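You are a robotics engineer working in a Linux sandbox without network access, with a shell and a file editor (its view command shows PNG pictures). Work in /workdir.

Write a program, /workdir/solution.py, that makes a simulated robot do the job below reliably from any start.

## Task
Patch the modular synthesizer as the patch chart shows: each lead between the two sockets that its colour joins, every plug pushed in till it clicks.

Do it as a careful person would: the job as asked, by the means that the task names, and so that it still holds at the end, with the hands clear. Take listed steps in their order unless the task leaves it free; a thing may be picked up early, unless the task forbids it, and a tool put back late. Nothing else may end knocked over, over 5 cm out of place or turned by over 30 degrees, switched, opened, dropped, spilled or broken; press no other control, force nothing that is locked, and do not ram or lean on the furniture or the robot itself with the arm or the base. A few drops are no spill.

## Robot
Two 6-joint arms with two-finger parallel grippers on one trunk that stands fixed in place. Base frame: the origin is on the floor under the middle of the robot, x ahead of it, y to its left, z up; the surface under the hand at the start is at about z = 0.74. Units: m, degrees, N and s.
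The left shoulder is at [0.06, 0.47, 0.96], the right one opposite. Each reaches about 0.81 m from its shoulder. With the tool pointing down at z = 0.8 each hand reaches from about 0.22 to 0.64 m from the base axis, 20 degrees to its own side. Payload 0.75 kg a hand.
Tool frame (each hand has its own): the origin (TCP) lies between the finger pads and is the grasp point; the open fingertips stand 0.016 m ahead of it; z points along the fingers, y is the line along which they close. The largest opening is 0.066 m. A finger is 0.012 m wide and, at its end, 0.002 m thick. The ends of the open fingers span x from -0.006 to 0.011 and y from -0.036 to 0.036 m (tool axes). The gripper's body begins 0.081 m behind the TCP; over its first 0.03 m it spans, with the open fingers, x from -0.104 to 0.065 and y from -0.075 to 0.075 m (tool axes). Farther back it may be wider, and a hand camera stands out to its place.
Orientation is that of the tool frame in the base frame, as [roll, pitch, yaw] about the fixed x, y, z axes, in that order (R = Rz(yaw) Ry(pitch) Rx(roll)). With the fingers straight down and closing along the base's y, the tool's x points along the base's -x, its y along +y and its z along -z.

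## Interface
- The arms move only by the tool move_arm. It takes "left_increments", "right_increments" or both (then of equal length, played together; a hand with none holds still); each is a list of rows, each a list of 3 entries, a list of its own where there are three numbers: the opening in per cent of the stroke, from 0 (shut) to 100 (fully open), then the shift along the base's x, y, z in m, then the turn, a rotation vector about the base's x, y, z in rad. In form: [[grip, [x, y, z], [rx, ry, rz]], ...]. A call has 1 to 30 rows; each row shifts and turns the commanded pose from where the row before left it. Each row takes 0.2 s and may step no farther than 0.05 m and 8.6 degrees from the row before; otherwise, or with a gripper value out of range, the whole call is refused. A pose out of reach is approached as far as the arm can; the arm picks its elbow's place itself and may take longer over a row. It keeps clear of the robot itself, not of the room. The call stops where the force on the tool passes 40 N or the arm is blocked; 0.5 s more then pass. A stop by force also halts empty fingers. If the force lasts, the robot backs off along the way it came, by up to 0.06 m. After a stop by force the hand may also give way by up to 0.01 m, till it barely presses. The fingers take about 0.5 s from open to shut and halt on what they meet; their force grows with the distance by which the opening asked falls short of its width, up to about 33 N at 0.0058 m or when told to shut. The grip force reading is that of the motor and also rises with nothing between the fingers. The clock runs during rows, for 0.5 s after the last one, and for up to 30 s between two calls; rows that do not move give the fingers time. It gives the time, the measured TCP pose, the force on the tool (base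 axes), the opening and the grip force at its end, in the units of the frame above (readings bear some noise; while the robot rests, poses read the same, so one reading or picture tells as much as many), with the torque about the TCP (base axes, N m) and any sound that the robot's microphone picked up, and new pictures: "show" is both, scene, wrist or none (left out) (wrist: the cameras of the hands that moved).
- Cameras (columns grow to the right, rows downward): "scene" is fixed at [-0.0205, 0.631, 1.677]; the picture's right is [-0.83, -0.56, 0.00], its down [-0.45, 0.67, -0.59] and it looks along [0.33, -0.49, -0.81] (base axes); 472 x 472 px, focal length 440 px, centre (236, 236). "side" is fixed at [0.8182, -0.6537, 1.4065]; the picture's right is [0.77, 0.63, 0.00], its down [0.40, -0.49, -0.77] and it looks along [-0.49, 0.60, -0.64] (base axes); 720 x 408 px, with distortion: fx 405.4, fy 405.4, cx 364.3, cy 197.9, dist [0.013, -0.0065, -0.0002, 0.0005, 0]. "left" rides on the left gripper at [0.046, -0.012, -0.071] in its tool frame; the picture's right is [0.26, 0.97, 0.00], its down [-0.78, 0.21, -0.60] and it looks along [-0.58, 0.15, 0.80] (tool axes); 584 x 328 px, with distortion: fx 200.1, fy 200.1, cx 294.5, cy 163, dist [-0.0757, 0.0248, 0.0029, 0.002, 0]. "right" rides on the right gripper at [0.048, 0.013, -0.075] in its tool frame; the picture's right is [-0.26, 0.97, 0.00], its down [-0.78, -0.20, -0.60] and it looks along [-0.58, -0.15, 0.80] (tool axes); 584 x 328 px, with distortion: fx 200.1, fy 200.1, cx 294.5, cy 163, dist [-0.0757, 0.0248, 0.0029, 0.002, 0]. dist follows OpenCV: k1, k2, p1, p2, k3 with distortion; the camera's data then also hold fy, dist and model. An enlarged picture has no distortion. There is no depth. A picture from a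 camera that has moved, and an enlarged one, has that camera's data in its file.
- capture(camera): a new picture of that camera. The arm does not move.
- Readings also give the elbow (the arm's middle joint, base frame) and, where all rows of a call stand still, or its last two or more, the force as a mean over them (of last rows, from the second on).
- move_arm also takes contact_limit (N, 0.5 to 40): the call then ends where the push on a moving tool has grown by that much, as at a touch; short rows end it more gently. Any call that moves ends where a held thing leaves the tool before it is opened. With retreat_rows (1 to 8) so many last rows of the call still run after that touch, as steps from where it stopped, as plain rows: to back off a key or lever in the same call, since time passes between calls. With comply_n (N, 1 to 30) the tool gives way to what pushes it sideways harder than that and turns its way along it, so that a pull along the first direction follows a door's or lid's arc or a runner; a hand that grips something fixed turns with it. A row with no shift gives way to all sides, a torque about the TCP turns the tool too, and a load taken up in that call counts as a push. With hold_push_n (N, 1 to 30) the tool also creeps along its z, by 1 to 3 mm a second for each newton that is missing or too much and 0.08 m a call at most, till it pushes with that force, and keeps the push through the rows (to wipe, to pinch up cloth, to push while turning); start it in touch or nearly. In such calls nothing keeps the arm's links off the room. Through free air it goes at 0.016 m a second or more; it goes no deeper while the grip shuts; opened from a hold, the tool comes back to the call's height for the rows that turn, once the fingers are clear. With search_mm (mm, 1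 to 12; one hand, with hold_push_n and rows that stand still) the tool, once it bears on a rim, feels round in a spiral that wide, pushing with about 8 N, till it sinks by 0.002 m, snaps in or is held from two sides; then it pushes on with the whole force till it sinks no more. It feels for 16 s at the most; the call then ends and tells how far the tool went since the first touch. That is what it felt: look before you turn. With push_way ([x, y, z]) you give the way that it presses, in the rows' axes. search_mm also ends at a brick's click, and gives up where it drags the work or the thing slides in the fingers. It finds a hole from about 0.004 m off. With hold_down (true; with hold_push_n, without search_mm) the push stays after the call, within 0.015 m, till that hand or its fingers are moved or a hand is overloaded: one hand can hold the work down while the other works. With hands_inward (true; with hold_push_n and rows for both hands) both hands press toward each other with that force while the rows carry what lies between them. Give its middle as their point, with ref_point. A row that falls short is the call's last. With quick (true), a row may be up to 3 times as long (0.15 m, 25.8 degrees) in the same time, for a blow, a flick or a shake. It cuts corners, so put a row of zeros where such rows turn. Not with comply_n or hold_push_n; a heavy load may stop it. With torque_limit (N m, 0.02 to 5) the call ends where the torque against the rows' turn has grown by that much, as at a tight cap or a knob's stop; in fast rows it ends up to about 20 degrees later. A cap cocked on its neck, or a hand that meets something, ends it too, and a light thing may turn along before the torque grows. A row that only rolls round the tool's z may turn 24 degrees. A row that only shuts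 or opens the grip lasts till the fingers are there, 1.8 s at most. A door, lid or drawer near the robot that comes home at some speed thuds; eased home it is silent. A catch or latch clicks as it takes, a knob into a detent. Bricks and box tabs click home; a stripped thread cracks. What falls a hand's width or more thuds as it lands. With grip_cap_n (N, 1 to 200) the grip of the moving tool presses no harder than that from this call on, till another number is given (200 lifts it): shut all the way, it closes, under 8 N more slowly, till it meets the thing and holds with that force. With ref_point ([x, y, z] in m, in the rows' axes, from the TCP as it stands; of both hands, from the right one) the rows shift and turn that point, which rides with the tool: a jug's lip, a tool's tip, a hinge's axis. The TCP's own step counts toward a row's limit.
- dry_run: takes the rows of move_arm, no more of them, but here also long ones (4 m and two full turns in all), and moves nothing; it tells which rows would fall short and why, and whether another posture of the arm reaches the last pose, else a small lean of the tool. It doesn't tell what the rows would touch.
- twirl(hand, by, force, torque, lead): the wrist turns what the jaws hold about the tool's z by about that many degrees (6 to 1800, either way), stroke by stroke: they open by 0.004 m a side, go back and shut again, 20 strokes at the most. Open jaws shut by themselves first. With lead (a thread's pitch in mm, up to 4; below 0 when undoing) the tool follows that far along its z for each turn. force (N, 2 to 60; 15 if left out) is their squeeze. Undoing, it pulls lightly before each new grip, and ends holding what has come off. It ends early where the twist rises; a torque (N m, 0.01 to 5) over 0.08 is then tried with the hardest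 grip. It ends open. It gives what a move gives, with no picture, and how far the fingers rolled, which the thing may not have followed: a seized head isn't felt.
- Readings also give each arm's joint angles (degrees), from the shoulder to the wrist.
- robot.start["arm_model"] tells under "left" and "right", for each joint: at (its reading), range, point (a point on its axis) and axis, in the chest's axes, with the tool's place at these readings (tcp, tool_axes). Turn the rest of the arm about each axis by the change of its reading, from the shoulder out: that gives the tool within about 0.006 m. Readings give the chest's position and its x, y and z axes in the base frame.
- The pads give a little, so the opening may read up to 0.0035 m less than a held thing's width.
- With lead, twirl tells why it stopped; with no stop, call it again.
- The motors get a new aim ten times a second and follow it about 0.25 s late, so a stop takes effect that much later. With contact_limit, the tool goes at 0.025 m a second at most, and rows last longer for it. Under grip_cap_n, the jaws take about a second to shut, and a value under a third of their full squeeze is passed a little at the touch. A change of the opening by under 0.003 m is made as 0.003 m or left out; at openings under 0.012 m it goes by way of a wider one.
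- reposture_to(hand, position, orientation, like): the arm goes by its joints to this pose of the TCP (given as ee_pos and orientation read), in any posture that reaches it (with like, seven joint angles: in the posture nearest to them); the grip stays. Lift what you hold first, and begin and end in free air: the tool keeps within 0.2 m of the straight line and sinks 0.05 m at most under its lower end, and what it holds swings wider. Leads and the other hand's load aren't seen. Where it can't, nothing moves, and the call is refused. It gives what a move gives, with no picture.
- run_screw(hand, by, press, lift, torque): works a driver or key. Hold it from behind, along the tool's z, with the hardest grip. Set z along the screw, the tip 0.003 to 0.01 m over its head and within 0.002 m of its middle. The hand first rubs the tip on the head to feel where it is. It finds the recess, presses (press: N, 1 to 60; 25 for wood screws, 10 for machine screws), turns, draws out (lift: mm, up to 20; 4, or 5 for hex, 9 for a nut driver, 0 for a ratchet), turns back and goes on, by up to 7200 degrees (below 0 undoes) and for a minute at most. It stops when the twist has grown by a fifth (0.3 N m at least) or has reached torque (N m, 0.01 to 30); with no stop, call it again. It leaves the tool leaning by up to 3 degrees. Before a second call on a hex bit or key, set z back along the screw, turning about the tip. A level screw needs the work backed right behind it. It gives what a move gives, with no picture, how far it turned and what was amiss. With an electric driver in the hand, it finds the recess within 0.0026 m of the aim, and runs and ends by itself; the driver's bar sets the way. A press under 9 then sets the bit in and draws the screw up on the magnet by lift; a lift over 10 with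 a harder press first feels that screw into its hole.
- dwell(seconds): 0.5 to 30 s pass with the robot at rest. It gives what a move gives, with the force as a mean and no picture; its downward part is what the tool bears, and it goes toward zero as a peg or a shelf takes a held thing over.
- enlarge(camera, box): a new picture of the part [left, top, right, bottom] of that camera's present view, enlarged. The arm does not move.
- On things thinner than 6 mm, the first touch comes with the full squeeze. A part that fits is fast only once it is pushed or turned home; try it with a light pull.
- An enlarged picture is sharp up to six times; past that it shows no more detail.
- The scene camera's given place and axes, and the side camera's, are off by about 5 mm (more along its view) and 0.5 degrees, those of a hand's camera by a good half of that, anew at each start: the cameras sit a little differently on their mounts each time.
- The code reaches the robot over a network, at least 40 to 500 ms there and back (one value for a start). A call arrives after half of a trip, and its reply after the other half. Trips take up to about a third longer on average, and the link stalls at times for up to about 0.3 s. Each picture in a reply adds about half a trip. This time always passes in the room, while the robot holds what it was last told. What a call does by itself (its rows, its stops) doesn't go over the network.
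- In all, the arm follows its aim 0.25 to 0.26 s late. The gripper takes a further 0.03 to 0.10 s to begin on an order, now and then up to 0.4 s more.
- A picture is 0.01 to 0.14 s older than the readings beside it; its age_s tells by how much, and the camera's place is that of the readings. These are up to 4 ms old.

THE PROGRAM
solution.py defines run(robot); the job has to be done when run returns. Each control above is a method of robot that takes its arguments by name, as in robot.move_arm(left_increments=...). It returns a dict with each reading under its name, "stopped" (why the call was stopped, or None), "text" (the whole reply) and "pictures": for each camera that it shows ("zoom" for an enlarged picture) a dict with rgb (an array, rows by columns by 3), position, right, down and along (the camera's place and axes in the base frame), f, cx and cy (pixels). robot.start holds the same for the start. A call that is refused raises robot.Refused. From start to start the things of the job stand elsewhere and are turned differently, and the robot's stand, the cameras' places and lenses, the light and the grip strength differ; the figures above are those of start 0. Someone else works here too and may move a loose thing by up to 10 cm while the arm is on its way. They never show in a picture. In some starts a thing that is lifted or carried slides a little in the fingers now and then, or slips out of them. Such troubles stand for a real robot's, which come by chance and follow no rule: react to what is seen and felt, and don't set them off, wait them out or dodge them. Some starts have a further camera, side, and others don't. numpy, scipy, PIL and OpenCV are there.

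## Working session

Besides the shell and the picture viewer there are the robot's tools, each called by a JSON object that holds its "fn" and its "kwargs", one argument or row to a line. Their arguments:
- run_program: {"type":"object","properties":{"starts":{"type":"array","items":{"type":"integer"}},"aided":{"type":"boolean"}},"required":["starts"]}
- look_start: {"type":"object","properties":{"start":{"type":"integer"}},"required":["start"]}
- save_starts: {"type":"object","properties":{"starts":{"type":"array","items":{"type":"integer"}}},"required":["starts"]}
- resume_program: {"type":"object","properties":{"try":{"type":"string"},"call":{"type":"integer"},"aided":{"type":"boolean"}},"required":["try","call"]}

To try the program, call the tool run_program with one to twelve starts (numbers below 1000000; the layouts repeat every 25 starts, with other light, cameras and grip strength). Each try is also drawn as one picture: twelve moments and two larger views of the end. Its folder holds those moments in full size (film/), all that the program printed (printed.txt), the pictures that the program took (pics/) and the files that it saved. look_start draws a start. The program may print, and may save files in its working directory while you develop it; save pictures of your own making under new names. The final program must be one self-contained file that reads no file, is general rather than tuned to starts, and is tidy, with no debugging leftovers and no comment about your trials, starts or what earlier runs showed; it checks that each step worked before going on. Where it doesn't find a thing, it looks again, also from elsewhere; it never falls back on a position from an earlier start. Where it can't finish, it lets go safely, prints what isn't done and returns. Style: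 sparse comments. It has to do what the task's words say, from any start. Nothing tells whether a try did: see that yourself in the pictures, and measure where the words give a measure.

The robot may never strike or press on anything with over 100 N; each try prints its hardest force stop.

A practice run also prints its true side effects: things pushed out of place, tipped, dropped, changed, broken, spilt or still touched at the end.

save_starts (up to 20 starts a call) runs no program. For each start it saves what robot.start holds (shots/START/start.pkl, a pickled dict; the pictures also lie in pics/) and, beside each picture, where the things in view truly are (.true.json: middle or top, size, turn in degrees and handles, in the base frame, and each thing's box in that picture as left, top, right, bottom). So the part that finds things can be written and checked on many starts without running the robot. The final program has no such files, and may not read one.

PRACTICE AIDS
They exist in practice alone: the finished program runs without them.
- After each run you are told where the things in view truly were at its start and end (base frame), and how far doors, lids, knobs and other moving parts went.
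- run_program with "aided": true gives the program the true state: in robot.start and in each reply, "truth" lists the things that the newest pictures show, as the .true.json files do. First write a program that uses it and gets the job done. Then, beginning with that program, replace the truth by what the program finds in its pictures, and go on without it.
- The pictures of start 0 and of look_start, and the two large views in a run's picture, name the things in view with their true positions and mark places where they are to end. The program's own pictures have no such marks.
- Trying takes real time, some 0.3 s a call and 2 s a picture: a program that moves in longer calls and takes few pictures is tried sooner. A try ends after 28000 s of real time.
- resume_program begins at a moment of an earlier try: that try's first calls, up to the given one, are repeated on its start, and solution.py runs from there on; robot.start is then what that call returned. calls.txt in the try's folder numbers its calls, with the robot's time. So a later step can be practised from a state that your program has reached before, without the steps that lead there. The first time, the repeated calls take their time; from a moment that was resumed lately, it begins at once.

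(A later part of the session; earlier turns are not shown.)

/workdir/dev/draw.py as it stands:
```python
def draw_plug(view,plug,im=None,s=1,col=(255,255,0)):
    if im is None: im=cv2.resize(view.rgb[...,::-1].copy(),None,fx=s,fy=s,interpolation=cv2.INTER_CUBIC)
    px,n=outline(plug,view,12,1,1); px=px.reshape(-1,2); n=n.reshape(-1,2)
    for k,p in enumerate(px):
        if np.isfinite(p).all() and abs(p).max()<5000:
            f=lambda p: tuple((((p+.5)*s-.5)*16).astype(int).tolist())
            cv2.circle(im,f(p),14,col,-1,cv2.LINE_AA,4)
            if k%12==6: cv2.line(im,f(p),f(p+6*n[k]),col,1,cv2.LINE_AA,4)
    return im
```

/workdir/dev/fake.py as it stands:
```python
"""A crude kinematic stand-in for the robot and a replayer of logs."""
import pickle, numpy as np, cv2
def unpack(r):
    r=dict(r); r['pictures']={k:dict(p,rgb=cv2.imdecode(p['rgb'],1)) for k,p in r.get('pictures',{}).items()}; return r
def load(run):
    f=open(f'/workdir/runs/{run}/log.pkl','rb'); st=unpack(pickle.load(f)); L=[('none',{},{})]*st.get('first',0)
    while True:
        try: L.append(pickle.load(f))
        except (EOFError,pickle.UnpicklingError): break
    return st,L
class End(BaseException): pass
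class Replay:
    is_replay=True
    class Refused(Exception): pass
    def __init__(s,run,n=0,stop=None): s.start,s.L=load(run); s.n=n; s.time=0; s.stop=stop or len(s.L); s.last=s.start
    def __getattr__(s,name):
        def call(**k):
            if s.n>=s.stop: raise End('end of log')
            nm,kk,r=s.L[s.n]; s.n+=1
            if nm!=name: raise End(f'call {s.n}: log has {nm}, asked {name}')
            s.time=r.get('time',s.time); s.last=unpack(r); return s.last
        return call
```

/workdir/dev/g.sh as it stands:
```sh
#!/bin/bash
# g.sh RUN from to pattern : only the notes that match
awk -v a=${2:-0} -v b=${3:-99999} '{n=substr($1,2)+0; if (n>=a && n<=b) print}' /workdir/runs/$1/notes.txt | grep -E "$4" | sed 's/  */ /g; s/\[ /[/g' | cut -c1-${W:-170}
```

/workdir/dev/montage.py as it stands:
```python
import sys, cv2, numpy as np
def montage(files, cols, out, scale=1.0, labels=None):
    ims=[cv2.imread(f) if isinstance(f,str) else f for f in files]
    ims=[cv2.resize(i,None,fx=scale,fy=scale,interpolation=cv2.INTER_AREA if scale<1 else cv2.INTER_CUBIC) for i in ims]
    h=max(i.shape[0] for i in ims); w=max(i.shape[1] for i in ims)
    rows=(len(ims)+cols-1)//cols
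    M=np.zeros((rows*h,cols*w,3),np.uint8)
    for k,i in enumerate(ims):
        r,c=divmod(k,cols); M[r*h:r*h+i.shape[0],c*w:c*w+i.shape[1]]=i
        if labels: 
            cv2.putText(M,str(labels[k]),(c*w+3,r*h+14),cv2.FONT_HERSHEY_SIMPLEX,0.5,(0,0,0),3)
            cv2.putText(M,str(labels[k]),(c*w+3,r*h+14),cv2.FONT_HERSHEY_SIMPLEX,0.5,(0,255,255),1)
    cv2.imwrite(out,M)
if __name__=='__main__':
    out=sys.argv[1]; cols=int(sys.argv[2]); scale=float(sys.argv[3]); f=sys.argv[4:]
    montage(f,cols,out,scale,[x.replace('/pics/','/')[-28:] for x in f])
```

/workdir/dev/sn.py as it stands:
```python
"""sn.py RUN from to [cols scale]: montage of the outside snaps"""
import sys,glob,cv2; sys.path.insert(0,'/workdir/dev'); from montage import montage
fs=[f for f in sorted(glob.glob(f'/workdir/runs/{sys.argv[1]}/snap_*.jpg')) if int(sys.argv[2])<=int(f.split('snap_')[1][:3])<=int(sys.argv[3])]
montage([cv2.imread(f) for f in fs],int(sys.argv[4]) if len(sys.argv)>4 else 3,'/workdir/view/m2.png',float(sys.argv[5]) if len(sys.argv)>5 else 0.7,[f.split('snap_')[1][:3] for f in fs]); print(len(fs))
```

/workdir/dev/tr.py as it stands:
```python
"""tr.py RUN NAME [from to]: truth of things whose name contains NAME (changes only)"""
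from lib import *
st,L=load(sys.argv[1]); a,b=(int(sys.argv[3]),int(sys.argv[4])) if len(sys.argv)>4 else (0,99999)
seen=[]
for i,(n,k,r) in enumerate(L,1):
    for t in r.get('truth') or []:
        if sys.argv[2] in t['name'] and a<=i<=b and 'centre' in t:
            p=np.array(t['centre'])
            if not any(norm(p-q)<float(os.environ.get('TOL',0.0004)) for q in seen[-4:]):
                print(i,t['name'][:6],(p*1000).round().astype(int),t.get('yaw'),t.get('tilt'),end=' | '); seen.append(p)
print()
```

```bash
cd /workdir/dev; export OMP_NUM_THREADS=1 OPENBLAS_NUM_THREADS=1; grep -h calibrated ../runs/020_*/notes.txt | tr '\n' ' '; echo; W=130 ./g.sh 020_start106 30 135 'TROUBLE|find |close|gripped|carry|put down|miss|in hand' | head -60; python3 sn.py 020_start106 30 135 4 0.6
```

```text
[23 84s] calibrated [1.01 0.64 0.47] [24 87s] calibrated [1.04 0.8  0.62] [23 92s] calibrated [1.39 0.66 0.52] [23 87s] calibrated [1.65 0.58 0.4 ] [23 83s] calibrated [1.24 0.68 0.55] [23 89s] calibrated [1.02 0.89 0.73] [23 89s] calibrated [1.13 0.89 0.63] [23 81s] calibrated [1.   0.73 0.53] [23 86s] calibrated [0.92 0.66 0.48] [23 87s] calibrated [2.11 0.86 0.6 ] [23 81s] calibrated [1.68 0.94 0.69] [24 88s] calibrated [1.82 0.99 0.6 ] 
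[30 102s] close [590.95 -160.65 748.22] 740.75 [0.88 -0.47 0.01] 1.05 plan 0.28 22.00
[31 105s] miss right [0.75 2.71 -1.46] [-0.27 -0.4 0.98 0.06 -0.56 -0.29] [-11.7 -7.3 2. ]
[32 106s] miss right [-0.5 2.68 -4.54] [-0.24 -0.06 1. -0.13 -0.93 0.13] [-9.3 -6.8 1.5]
[33 108s] miss right [0.01 2.29 -1.43] [-0.14 -0.51 1.35 -0.23 -0.86 0.14] [-12. -7.3 2. ]
[34 109s] gripped right 4.80 [33.98 -2.37 -2.34]
[35 111s] miss right [4.35 -0.95 6.96] [0. -1.59 1.81 -0.45 -1.27 0.29] [0.2 1. -3.7]
[36 111s] in hand right [33.91 0.01 -2.87] -66.22 along 32.03 score 1.81 4.80
[36 111s] carry right [460.34 -87.42 1307.25] [-17.32 -17.94 -6.73] [17.17 -46.87 18.16] 0.25 [45.42 23.82 31.16 -12.9 53.48 23.93
[37 116s] TROUBLE the right arm fell short: stopped in row 16 (right hand): the force on the tool passed its limit at 40 N (the re
[39 117s] TROUBLE the plug cannot be passed on as the right hand holds it
[41 119s] put down right [486.08 -222.26 750.18] [-9.64 -0.27 -0.03] 1.04
[43 123s] miss right [0.05 0.7 0.71] [-0.03 -0.15 0.1 0.03 0.09 -0.06] [6.1 5. -1.9]
[44 126s] miss right [-4.25 -0.23 -2.94] [0.19 0.43 0.1 0.1 -0.09 0.18] [-4.4 -3.4 4.5]
[46 130s] miss right [0.15 -1.28 3.62] [0.19 -0.62 0.47 -0.14 -0.34 -0.14] [6.7 4. -3.7]
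[47 132s] miss right [0.72 1.98 -1.7 ] [-0.25 0.19 0.02 0.04 -0.34 -0.01] [2.2 1.7 -3. ]
[47 132s] find blue [0.52 -0.2 0.75] [array([488.46, -226.85, 747.9 ]), array([591.01, -95.48, 747.97])] 0
[48 137s] miss right [-1.31 -0.21 -2.65] [0.13 0.35 -0.09 -0.04 0.06 0.49] [-7. -4. 1.3]
[49 137s] close [487.88 -227.09 748.31] 740.75 [0.92 -0.4 0.01] 1.12 plan 0.17 22.00
[50 140s] miss right [-2.96 0.06 -0.23] [0.25 -0.19 0.47 -0. -0.1 0.21] [1.6 0.3 1.6]
[51 141s] miss right [-0.71 0.01 -0.35] [0.06 -0.02 0.13 -0. -0.08 0.02] [2.5 1.1 0.9]
[52 142s] miss right [-1.2 0.36 -0.65] [-0.01 0.04 0.08 0.28 0.1 -0.12] [-1.3 -0.9 2.4]
[53 144s] gripped right 4.80 [39.62 -0.32 6.82]
[54 146s] miss right [1.6 -0.78 2.55] [-0.06 -0.24 -0.1 -0.03 -0.09 -0.08] [0.7 0.5 -4.4]
[55 146s] in hand right [39.34 0.1 6.75] -87.08 along 35.65 score 1.61 4.80
[55 146s] carry right [380. -168.15 1307.25] [2.21 1.42 1.01] [5.21 -65.68 32.62] 0.01 [42.31 3.12 52.98 -3.34 51.42 16.26]
[56 153s] TROUBLE the right arm fell short: stopped in row 30 (right hand): the arm was blocked; the commanded pose is now the mea
[58 155s] put down right [439.12 -229.37 750.41] [1.91 -1.05 -0.05] 0.97
[60 159s] miss right [-0.1 1. -1.03] [-0.16 0.13 -0.02 0.16 0.11 0.03] [0.8 1.2 1.9]
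[61 162s] miss right [-3.25 -0.94 -4.16] [0.28 0.52 -0.01 -0.04 0.13 0.45] [1.2 1.2 3.8]
[63 166s] miss right [1.86 -1.34 3.79] [0.13 -0.52 0.11 -0.25 -0.39 0.14] [-0.5 -0.4 -3.2]
[64 168s] miss right [0.15 0.83 -0.13] [-0.02 -0.04 0.09 -0.24 -0.19 0.29] [6.2 4.6 -0.7]
[64 168s] find blue [0.46 -0.22 0.75] [array([444.99, -234.2 , 747.96])] 0
[65 172s] miss right [-0.6 -0.74 -2.03] [0.08 0.29 -0.07 0.04 -0.15 0.2 ] [-6.8 -2.9 2. ]
[66 172s] close [444.92 -233.65 748.26] 740.75 [0.98 -0.21 0.01] 1.12 plan 0.17 22.00
[67 174s] miss right [0.78 1.07 -0.37] [-0.13 0.1 -0.12 -0.07 0.16 -0.06] [-6. -3.5 1.7]
[68 176s] miss right [-0.79 0.66 -1.59] [-0.08 0.28 -0.2 0.25 0.37 0.09] [-3.5 -2.2 2.7]
[69 177s] gripped right 4.80 [39.17 -0.46 7.64]
[70 179s] miss right [2.27 -1.68 3.49] [0.1 -0.12 -0.58 -0.31 0.41 0.23] [-1. 0.5 -3.2]
[71 179s] in hand right [39.15 -0.01 6.84] -86.26 along 35.45 score 1.63 4.80
[71 179s] carry right [380. -204.68 1307.25] [1.51 1.28 -0.54] [4.77 -65.33 30.38] 0.01 [38.27 -1.69 58.25 -1.91 50.92 14.46]
[72 187s] TROUBLE the right arm fell short: stopped in row 30 (right hand): the arm was blocked; the commanded pose is now the mea
[76 193s] miss right [0.97 0.06 -1.42] [-0.08 0.23 -0.05 0.27 -0.11 0.07] [-8.5 -7.4 -2.7]
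[77 193s] in hand right [36.65 -0.01 36.8 ] -133.25 along 43.74 score 1.61 4.80
[78 197s] miss right [-0.49 0.31 -0.37] [-0.01 -0.06 0.35 0.33 0.04 -0.38] [-11.5 -8. -0.1]
[79 197s] in hand right [34.78 0.22 33.52] -131.45 along 40.19 score 1.61 4.80
[82 207s] miss left [-1.76 -1.44 -0.39] [-0.08 0.32 -0.45 0.49 0.09 -0.07] [-3.4 7.1 -2. ]
[84 209s] miss left [-1.61 0.32 -1.28] [0.14 0.21 -0.28 0.23 0.02 0.03] [-3.6 7.8 -1.9]
[85 211s] miss left [-1.03 -1.46 -0.86] [-0.08 0.34 -0.38 0.46 0. -0.2 ] [-2.7 7.8 -1. ]
[87 213s] gripped left 13.50 [6.48 1.46 8.44]
[89 216s] miss right [0.75 -0.55 -1.36] [0.08 0.31 -0.15 0.51 -0.11 0.03] [-13.5 -7.2 -1.3]
[90 216s] in hand left [6.3 0.01 8.21] 25.41 along -1.31 score 1.72 13.50
[91 220s] miss right [-0.91 -1.5 0.15] [0.18 -0.54 1.04 -0.14 -0.53 0.03] [5.9 2.7 -1.5]
[91 220s] find blue [0.6 -0.1 0.75] [] 0
[92 222s] miss right [1.95 1.67 -0.28] [-0.19 0.36 -0.69 0.12 0.11 -0.02] [12.3 8.1 0.4]
[92 222s] find blue [0.62 -0.04 0.75] [] 0
[93 224s] miss right [-0.76 0.66 2.67] [-0.13 -0.64 0.62 0.16 -0.41 -0.14] [10.3 8.2 0.9]
[93 224s] find blue [0.5 -0.14 0.75] [array([459.46, -104.17, 748. ])] 0
[94 229s] miss right [-1.18 -0.01 -1.99] [0.17 0.32 -0.2 -0.13 -0.04 0.04] [-0.7 -1.8 2.4]
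[95 229s] close [459.69 -104.39 748.44] 740.75 [0.31 -0.95 0.03] 1.09 plan 0.21 22.00
[96 232s] miss right [-0.68 1.01 -2.74] [0.19 0.4 -0.2 -0.27 0.18 0.44] [-3.8 -3.5 1.4]
8
```

View /workdir/view/m2.png

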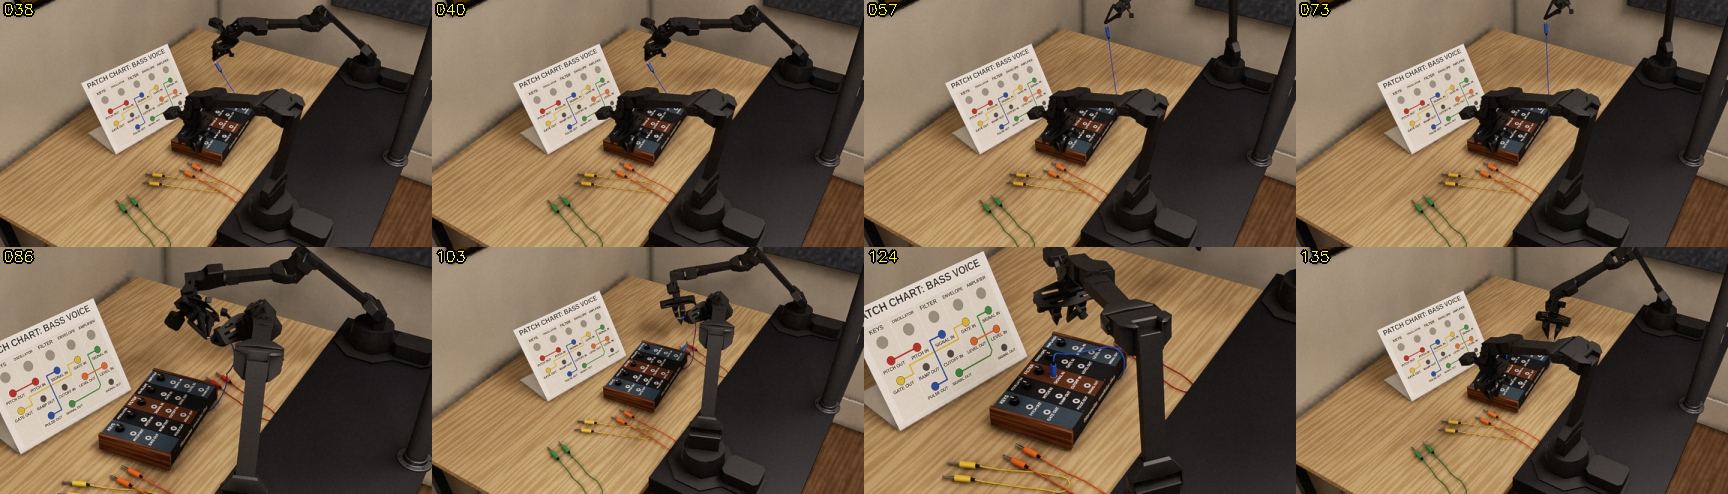

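```bash
cd /workdir/dev; export OMP_NUM_THREADS=1 OPENBLAS_NUM_THREADS=1; cat pics.py; W=130 ./g.sh 020_start106 20 30 'find '; python3 - <<'E'
from lib import *
st,L=load('020_start106')
ims=[];lab=[]
for i in (27,28,29,47,48,64,91,93,95):
    r=L[i-1][2]
    for k,p in r['pictures'].items():
        ims.append(cv2.imdecode(p['rgb'],1)[...,::-1].copy()); lab.append(f'{i} {k}')
montage(ims,3,'/workdir/view/m1.png',1.0,lab); print(lab)
E
TOL=0.002 python3 tr.py 020_start106 "blue synthesizer plug" 0 140 | cut -c1-1500;  TOL=0.001 python3 tr.py 020_start106 "modular synth" | cut -c1-1200
```

```text
"""python3 dev/pics.py run first last [cols scale] : montage of the pictures of those calls"""
import sys; sys.path.insert(0,'/workdir/dev')
from fake import *; from montage import montage
st,L=load(sys.argv[1]); sel=[]
for part in sys.argv[2].split(','):
    a,_,b=part.partition('-'); sel+=range(int(a),int(b or a)+1)
ims=[];lab=[]
for i in sel:
    if i>len(L): break
    n,k,r=L[i-1]
    for c,p in unpack(r)['pictures'].items():
        im=p['rgb'][...,::-1].copy()
        if im.shape[0]>330: im=cv2.resize(im,None,fx=328/im.shape[0],fy=328/im.shape[0],interpolation=cv2.INTER_AREA)
        ims.append(im[:,:584]); lab.append(f"{i} {k.get('camera',c)}")
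montage(ims,int(sys.argv[3]) if len(sys.argv)>3 else 3,'/workdir/view/m1.png',float(sys.argv[4]) if len(sys.argv)>4 else 0.8,lab)
[28 95s] find blue [0.54 -0.22 0.75] [array([592.17, -160.26, 748.14]), array([612.59, -121.3 , 748.16])] 0
['27 zoom', '28 zoom', '47 right', '64 right', '91 right', '93 right', '95 zoom']
1 blue s [ 621 -124  747] 63.0 90 | 1 blue s [ 601 -163  747] 63.0 90 | 34 blue s [ 602 -160  747] 62.0 90 | 35 blue s [ 600 -160  789] 62.0 89 | 37 blue s [599 -97 748] 54.0 90 | 37 blue s [588 -82 937] 61.0 134 | 42 blue s [587 -83 935] 61.0 133 | 43 blue s [ 501 -222  832] 58.0 126 | 44 blue s [ 499 -222  751] 74.0 97 | 45 blue s [599 -99 748] 61.0 90 | 45 blue s [ 499 -227  748] 69.0 90 | 46 blue s [ 498 -229  747] 67.0 90 | 54 blue s [ 496 -229  795] 67.0 89 | 56 blue s [ 479 -109  749] 17.0 92 | 56 blue s [ 483 -109 1115] 119.0 159 | 59 blue s [ 483 -109 1113] 118.0 159 | 60 blue s [ 485 -107  748] 31.0 90 | 60 blue s [ 454 -226  833] 96.0 127 | 61 blue s [ 452 -228  750] 93.0 97 | 62 blue s [ 455 -232  747] 82.0 90 | 63 blue s [ 455 -234  747] 78.0 90 | 64 blue s [ 485 -106  748] 32.0 90 | 70 blue s [ 453 -235  794] 79.0 89 | 72 blue s [ 454 -113  748] 1.0 91 | 72 blue s [ 465 -131 1125] 131.0 163 | 76 blue s [ 463 -112  748] 18.0 90 | 76 blue s [392   6 982] 79.0 107 | 78 blue s [ 382  -10 1007] 47.0 69 | 91 blue s [ 384  -10 1008] 46.0 70 | 100 blue s [ 457 -109  775] 4.0 120 | 102 blue s [ 446 -151  763] 5.0 106 | 108 blue s [ 384   -9 1006] 46.0 69 | 109 blue s [468 125 944] 175.0 1 | 111 blue s [504 109 856] 176.0 0 | 113 blue s [506 109 845] 176.0 1 | 114 blue s [ 446 -151  763] 6.0 106 | 114 blue s [506 108 842] 176.0 1 | 115 blue s [506 109 837] 176.0 1 | 116 blue s [504 110 830] 175.0 3 | 117 blue s [505 109 823] 173.0 2 | 118 blue s [ 446 -151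  763] 6.0 106 |
7 modula [482 107 771] -84.0 0 | 243 modula [483 106 771] -84.0 0 | 690 modula [493 101 771] -80.0 0 | 762 modula [499  99 771] -78.0 0 | 
```

View /workdir/view/m1.png

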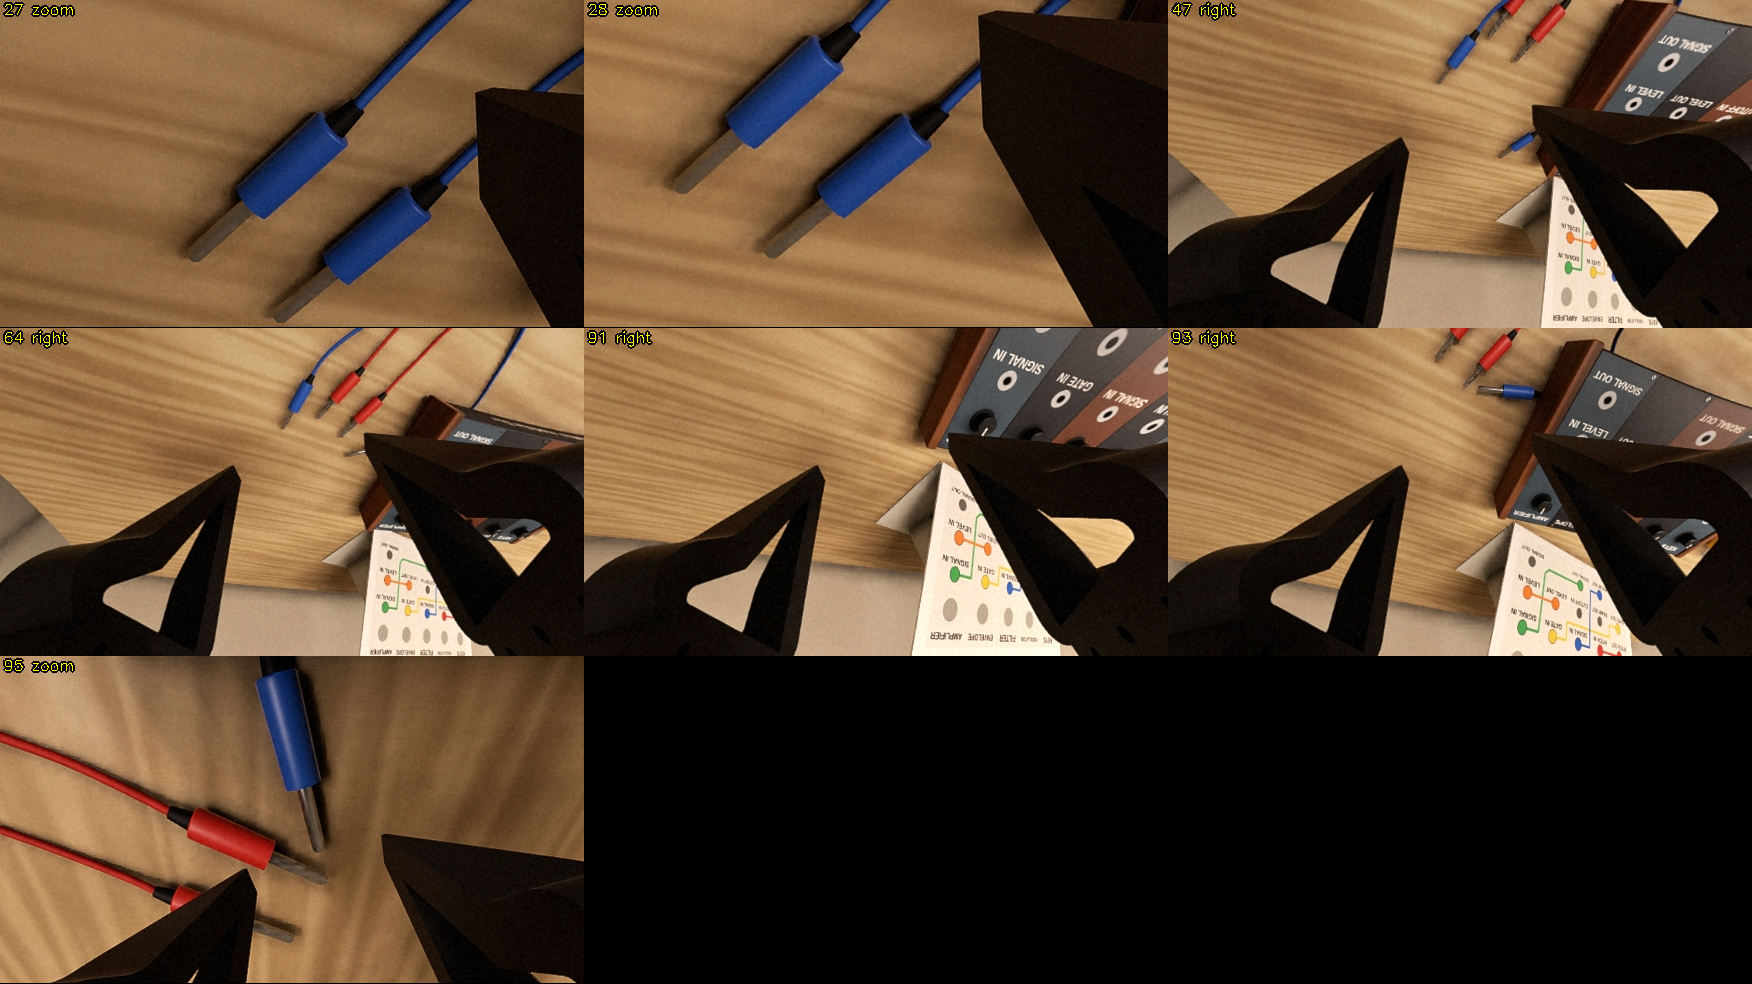

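```bash
cd /workdir/dev; export OMP_NUM_THREADS=1 OPENBLAS_NUM_THREADS=1; W=140 ./g.sh 020_start105 0 9999 'TROUBLE' | head -3; N=$(grep -m1 TROUBLE ../runs/020_start105/notes.txt | sed 's/^\[//; s/ .*//'); W=175 ./g.sh 020_start105 $((N-32)) $((N+14)) 'TROUBLE|find |close|gripped|carry|put down|pick plan|clear|raised|spot' | tail -24; TOL=0.001 python3 tr.py 020_start105 "modular synth" | cut -c1-700; python3 sn.py 020_start105 $((N-32)) $((N+30)) 4 0.7
```

```text
[324 856s] TROUBLE the left arm fell short: stopped in row 11 (left hand): the force on the tool passed its limit at 40 N (the readings are 
[328 863s] TROUBLE the left arm fell short: stopped in row 9 (left hand): the force on the tool passed its limit at 40 N (the readings are f
[332 870s] TROUBLE the left arm fell short: stopped in row 9 (left hand): the force on the tool passed its limit at 40 N (the readings are f
[323 852s] gripped left 13.60 [3.43 0.78 7.34]
[324 856s] TROUBLE the left arm fell short: stopped in row 11 (left hand): the force on the tool passed its limit at 40 N (the readings are from after the stop); the commanded
[328 863s] TROUBLE the left arm fell short: stopped in row 9 (left hand): the force on the tool passed its limit at 40 N (the readings are from after the stop); the commanded 
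[332 870s] TROUBLE the left arm fell short: stopped in row 9 (left hand): the force on the tool passed its limit at 40 N (the readings are from after the stop); the commanded 
[336 877s] put down left [395.99 230.29 768.29] [45.07 22.6 173.41] 3.31
1 modula [504 -13 771] -77.0 0 | 517 modula [455  16 771] -64.0 0 | 617 modula [455  15 771] -64.0 0 | 
6
```

View /workdir/view/m2.png

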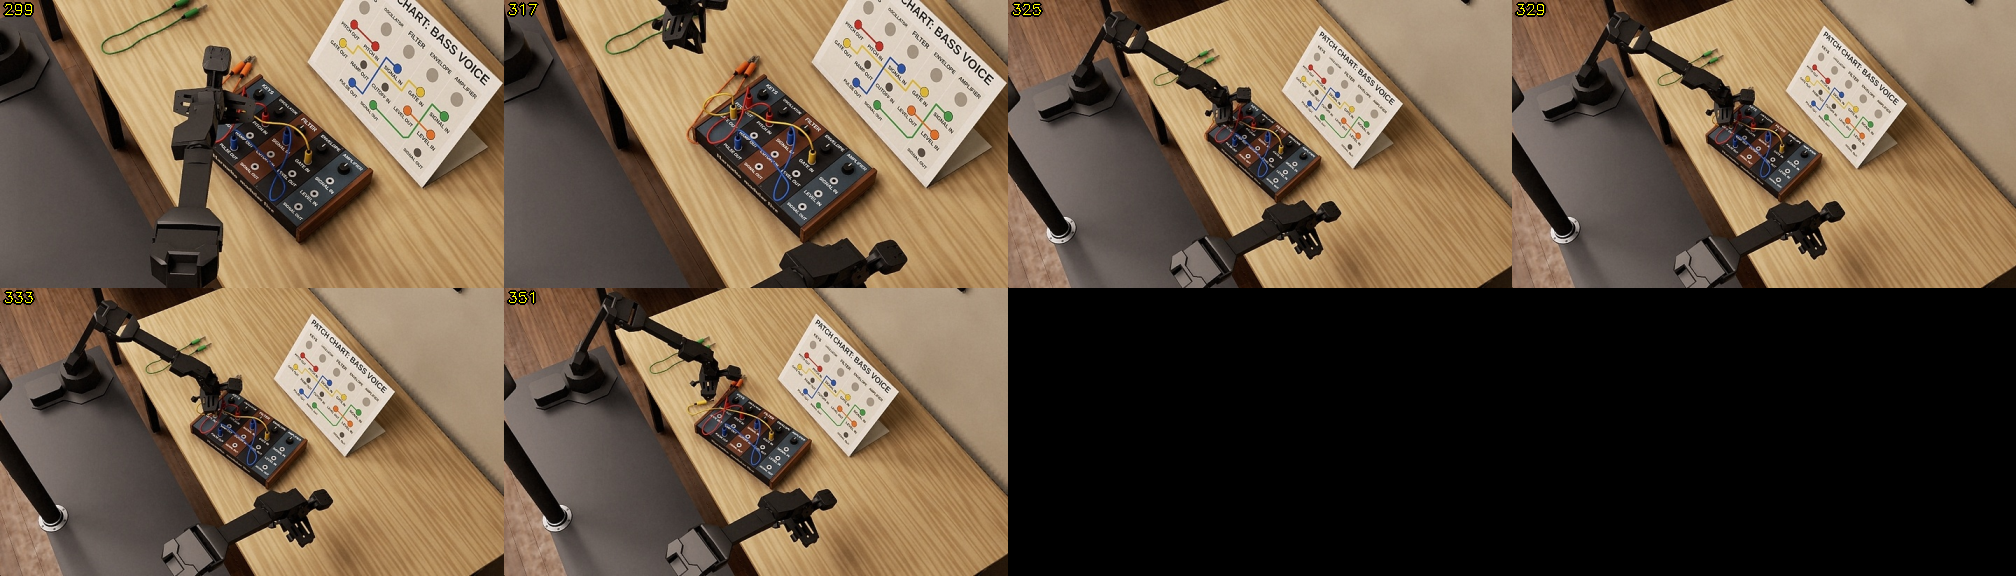

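```bash
cd /workdir/dev; export OMP_NUM_THREADS=1 OPENBLAS_NUM_THREADS=1; W=120 ./g.sh 020_start105 272 350 'TROUBLE|press|rebound|stands|on boot|sweep|ring |heard|down' | cut -c1-125; TOL=0.0009 python3 tr.py 020_start105 "yellow synthesizer plug" 280 400| cut -c1-1800
```

```text
[281 736s] ring [-3.33 -1.02 0. ] 0.8666667 tip [-0.45 -3.65 11.65]
[284 744s] down [1.23 -0.66 33.28] [-4.2 -5.4 1.9]
[285 747s] press 2.50 [-2.08 -2.98 25.61] [-2.4 -1.1 2. ] 5
[286 750s] press 2.50 [-2.18 -2.28 19.05] [1. 2.8 4.7] 5
[287 754s] press 7 [-1. -1.33 16.24] [1.8 2.8 10.2] 5
[288 757s] press 12 [-0.3 -1.07 13.01] [2.4 4.9 13.5] 5
[289 761s] press 17 [0.12 -0.9 9.27] [3.3 6.3 15.8] 5
[290 764s] press 20 [0.53 -0.78 6.6 ] [4.9 8.1 20.1] 5
[291 767s] press 23 [0.62 -0.94 5.44] [4.5 8.2 23.2] 5
[292 771s] press 25 [0.91 -1.22 1.86] [3. 5. 24.1] 5
[293 774s] press 25 [0.47 -1.23 -1.93] [6.8 9.8 25.2] 5
[294 778s] press 25 [0.52 -1.2 -2.34] [4.4 6.5 27.3] 5
[295 780s] rebound 0.40 25
[303 801s] stands (0, 1) [0.44 -0.35 -3.63] 1.15
[306 807s] on boot 6.20
[307 811s] press 6 [-0.58 0.25 5.5 ] [0.1 0. 10.6] 5
[308 814s] press 14 [-1.05 0.18 4.93] [-0.7 -0.2 18.4] 5
[309 818s] press 20 [-1.47 0.28 4.13] [0.9 -0.2 23.5] 5
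[310 821s] press 25 [-1.04 0.29 3.56] [1.6 -1.5 29.7] 5
[311 824s] press 29 [-0.79 0.87 3.04] [-2.3 3.1 31.4] 5
[312 828s] press 32 [-1.24 0.29 2.97] [-1.4 1.6 35. ] 5
[313 830s] rebound 2.39 32
[320 846s] stands (0, 1) [0.63 0.33 -4.83] 1.56
[324 856s] TROUBLE the left arm fell short: stopped in row 11 (left hand): the force on the tool passed its limit at 40 
[328 863s] TROUBLE the left arm fell short: stopped in row 9 (left hand): the force on the tool passed its limit at 40 N
[332 870s] TROUBLE the left arm fell short: stopped in row 9 (left hand): the force on the tool passed its limit at 40 N
[336 877s] put down left [395.99 230.29 768.29] [45.07 22.6 173.41] 3.31
[350 914s] TROUBLE the left hand missed the plug
280 yellow [540 -72 808] 42.0 0 | 280 yellow [452 108 852] -13.0 3 | 282 yellow [452 107 840] -13.0 5 | 283 yellow [450 109 841] -13.0 4 | 284 yellow [452 110 844] -13.0 6 | 285 yellow [540 -72 808] 42.0 0 | 285 yellow [448 108 836] -13.0 5 | 286 yellow [449 109 830] -13.0 5 | 287 yellow [449 109 827] -14.0 3 | 288 yellow [450 110 824] -14.0 2 | 289 yellow [540 -72 808] 43.0 0 | 289 yellow [450 110 821] -14.0 2 | 290 yellow [450 110 819] -13.0 1 | 291 yellow [450 110 818] -13.0 1 | 292 yellow [451 110 815] -12.0 1 | 293 yellow [540 -72 808] 43.0 0 | 293 yellow [450 110 811] -12.0 1 | 296 yellow [451 110 811] -12.0 1 | 309 yellow [450 111 810] -13.0 1 | 311 yellow [451 111 810] -13.0 0 | 312 yellow [540 -72 808] 43.0 0 | 313 yellow [450 111 812] -13.0 1 | 321 yellow [450 110 812] -13.0 1 | 323 yellow [451 110 812] -13.0 1 | 324 yellow [537 -69 808] 45.0 0 | 324 yellow [443 111 812] -15.0 1 | 327 yellow [534 -67 808] 46.0 0 | 327 yellow [435 112 816] -17.0 1 | 328 yellow [530 -61 808] 48.0 0 | 328 yellow [426 114 816] -17.0 1 | 331 yellow [529 -61 808] 48.0 0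 | 331 yellow [424 114 821] -19.0 2 | 332 yellow [523 -54 808] 50.0 0 | 332 yellow [412 116 821] -18.0 1 | 335 yellow [412 116 855] -17.0 3 | 336 yellow [407 120 948] -17.0 3 | 337 yellow [406 120 949] -17.0 3 | 338 yellow [523 -54 808] 51.0 0 | 338 yellow [413 236 854] -108.0 49 | 339 yellow [414 233 760] -98.0 61 | 340 yellow [421 239 763] -56.0 55 | 341 yellow [398 220 772] -36.0 33 | 342 yellow [523 -54 808] 51.0 1 | 342 yellow [393 210 748] 63.0 90 | 348 yellow [406 215 747] 55.0 90 | 349 yellow [523 -55 808] 50.0 0 | 349 yellow [412 234 747] 77.0 90 | 350 yellow [410 233 747] 75.0 90 | 360 yellow [408 235 795] 76.0 89 | 362 yellow [422 206 958] 83.0 90 | 363 yellow [523 -55 808] 51.0 0 | 364 yellow [ 383   41 10
```

```bash
cd /workdir/dev; export OMP_NUM_THREADS=1 OPENBLAS_NUM_THREADS=1; for r in 103 112 104; do echo == $r; grep -n -E "rebound|TROUBLE" ../runs/020_start$r/notes.txt | sed 's/^[0-9]*://' | tr '\n' ' ' | cut -c1-900; echo; done; W=110 ./g.sh 020_start112 335 380 'TROUBLE|press|rebound|stands|on boot|sweep|ring |guard|down' | cut -c1-125;
```

```text
== 103
[77 195s] rebound 0.10 17 [107 257s] rebound 0.00 20 [163 374s] rebound 0.00 17 [193 440s] rebound 0.10 23 [246 554s] rebound 0.22 20 [289 648s] rebound 0.21 25 [310 694s] rebound 0.73 32 [324 722s] TROUBLE the plug did not click [365 799s] rebound 0.09 20 [425 925s] rebound 0.10 20 [455 993s] rebound 0.09 17 [509 1107s] rebound -0.01 20 [539 1175s] rebound 0.00 17 

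== 112
[72 200s] rebound -0.00 17 [101 266s] rebound 0.10 17 [153 384s] rebound 0.10 17 [180 446s] rebound -0.01 12 [233 571s] rebound -0.07 17 [274 659s] rebound 0.18 17 [356 839s] rebound -0.35 25 

== 104
[78 199s] rebound 0.02 17 [106 259s] rebound -0.20 17 [160 372s] rebound -0.19 17 [189 435s] rebound -0.07 17 [240 545s] rebound 0.10 20 [282 632s] rebound 0.09 23 [381 827s] rebound 0.41 25 [394 854s] rebound 0.09 14 [421 912s] rebound -0.00 17 [478 1039s] rebound -0.01 25 [495 1080s] rebound 0.19 32 [524 1142s] rebound 0.10 20 

[335 787s] ring [0.77 0.61 0. ] 0.6104069 tip [-3.34 -1.37 10.75]
[335 787s] sweep [-0.44 0.9 -0. ] 7.63 35.00
[342 799s] ring [0.72 0.49 0. ] 0.68333334 tip [-3.58 2.11 12.19]
[345 805s] down [-1.03 -1.16 23.77] [-3.2 -4.2 0.4]
[346 808s] press 2.50 [-1.14 -0.4 19.47] [-3.4 -4.3 5.1] 6
[347 812s] press 7 [-1.28 -0.7 13.08] [-3.8 -6.4 6.7] 6
[348 815s] press 12 [-0.35 -0.1 11.12] [2.3 3. 16.9] 6
[349 818s] press 17 [-0.25 -0.19 10.22] [2.2 1.9 23.7] 6
[350 821s] press 20 [-0.2 -0.22 9.33] [4.1 6.6 24.2] 6
[351 824s] press 23 [-1.06 -0.7 2.64] [4.1 6.4 23.6] 6
[352 828s] press 25 [-0.55 -0.18 1.28] [1.3 2.2 29.7] 6
[353 831s] press 25 [-0.45 -0.27 -0.23] [0.7 1.7 28.6] 6
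[354 834s] press 25 [-0.46 -0.29 -2.59] [-6.6 -9.7 25.5] 6
[355 837s] press 25 [-0.28 0.09 -4.34] [-3.9 -6.1 28.1] 6
[356 839s] rebound -0.35 25
[359 845s] guard right [416.11 41.02 891.45] [-4.9 -7. 0.3]
[360 846s] guard right [416.32 40.06 891.19] [1.2 1.1 1. ]
[362 850s] guard right [415.41 39.87 894.92] [1.1 1.2 0.5]
[363 852s] guard right [415.41 39.68 895.01] [-1.3 -2.7 0.1]
[365 857s] guard right [417.38 40.61 894.27] [8.5 8.4 -0.1]
[366 859s] guard right [416.55 40.51 896.89] [-10.8 -9.5 0.4]
[366 859s] put down left [464.51 359.39 749.94] [23.08 1.82 0.48] 1.07
```

```bash
cd /workdir/dev; export OMP_NUM_THREADS=1 OPENBLAS_NUM_THREADS=1; ls ../runs/020_start112/film | tr '\n' ' '; TOL=0.0009 python3 tr.py 020_start112 "green synthesizer plug" 335 380| cut -c1-900; python3 - <<'E'
from lib import *
ims=[];lab=[]
for run,calls in (('112',(335,342,375)),('105',(281,303,320)),('103',range(270,322))):
    st,L=load('020_start'+run)
    for i in calls:
        if i>len(L): continue
        n,k,r=L[i-1]
        for c,p in r['pictures'].items():
            if n=='enlarge' and k['camera'] in('side','scene') and run=='103': continue
            im=cv2.imdecode(p['rgb'],1)[...,::-1].copy(); ims.append(im[:328,:584]); lab.append(f'{run} {i} {c}')
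montage(ims,3,'/workdir/view/m1.png',1.0,lab); print(lab)
E
```

```text
00_0s.png 01_34s.png 02_62s.png 03_103s.png 04_155s.png 05_200s.png 06_291s.png 07_364s.png 08_506s.png 09_706s.png 10_789s.png 11_878s.png 335 green  [427 254 996] -93.0 89 | 335 green  [426  57 848] -7.0 3 | 336 green  [426  56 841] -7.0 1 | 337 green  [426  56 840] -7.0 1 | 338 green  [427  58 841] -7.0 0 | 339 green  [427 254 996] -93.0 90 | 339 green  [417  85 838] -7.0 1 | 340 green  [427 254 997] -93.0 90 | 340 green  [417  83 847] -7.0 1 | 341 green  [425  59 850] -7.0 1 | 343 green  [427  58 849] -6.0 1 | 344 green  [428  57 845] -6.0 1 | 345 green  [427 254 997] -93.0 90 | 345 green  [427  55 831] -7.0 1 | 346 green  [428  56 827] -7.0 1 | 347 green  [426 254 997] -92.0 90 | 347 green  [427  56 821] -7.0 1 | 348 green  [428  56 819] -7.0 1 | 349 green  [428  56 818] -8.0 1 | 351 green  [428  56 811] -8.0 1 | 352 green  [426 254 998] -92.0 90 | 359 green  [427 253 998] -92.0 90 | 361 green  [427 254 997] -92.0 90 | 364 green  [426 254 997] -92.0 90 | 364 green  [428  56 811] -7.0 1 | 368 green  [474 361 853] -71.0 8
['112 335 zoom', '112 342 zoom', '112 375 side', '105 281 zoom', '105 303 zoom', '105 320 zoom', '103 276 zoom', '103 294 right', '103 295 right', '103 296 right', '103 299 zoom', '103 315 right', '103 316 right', '103 317 right', '103 320 zoom']
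```

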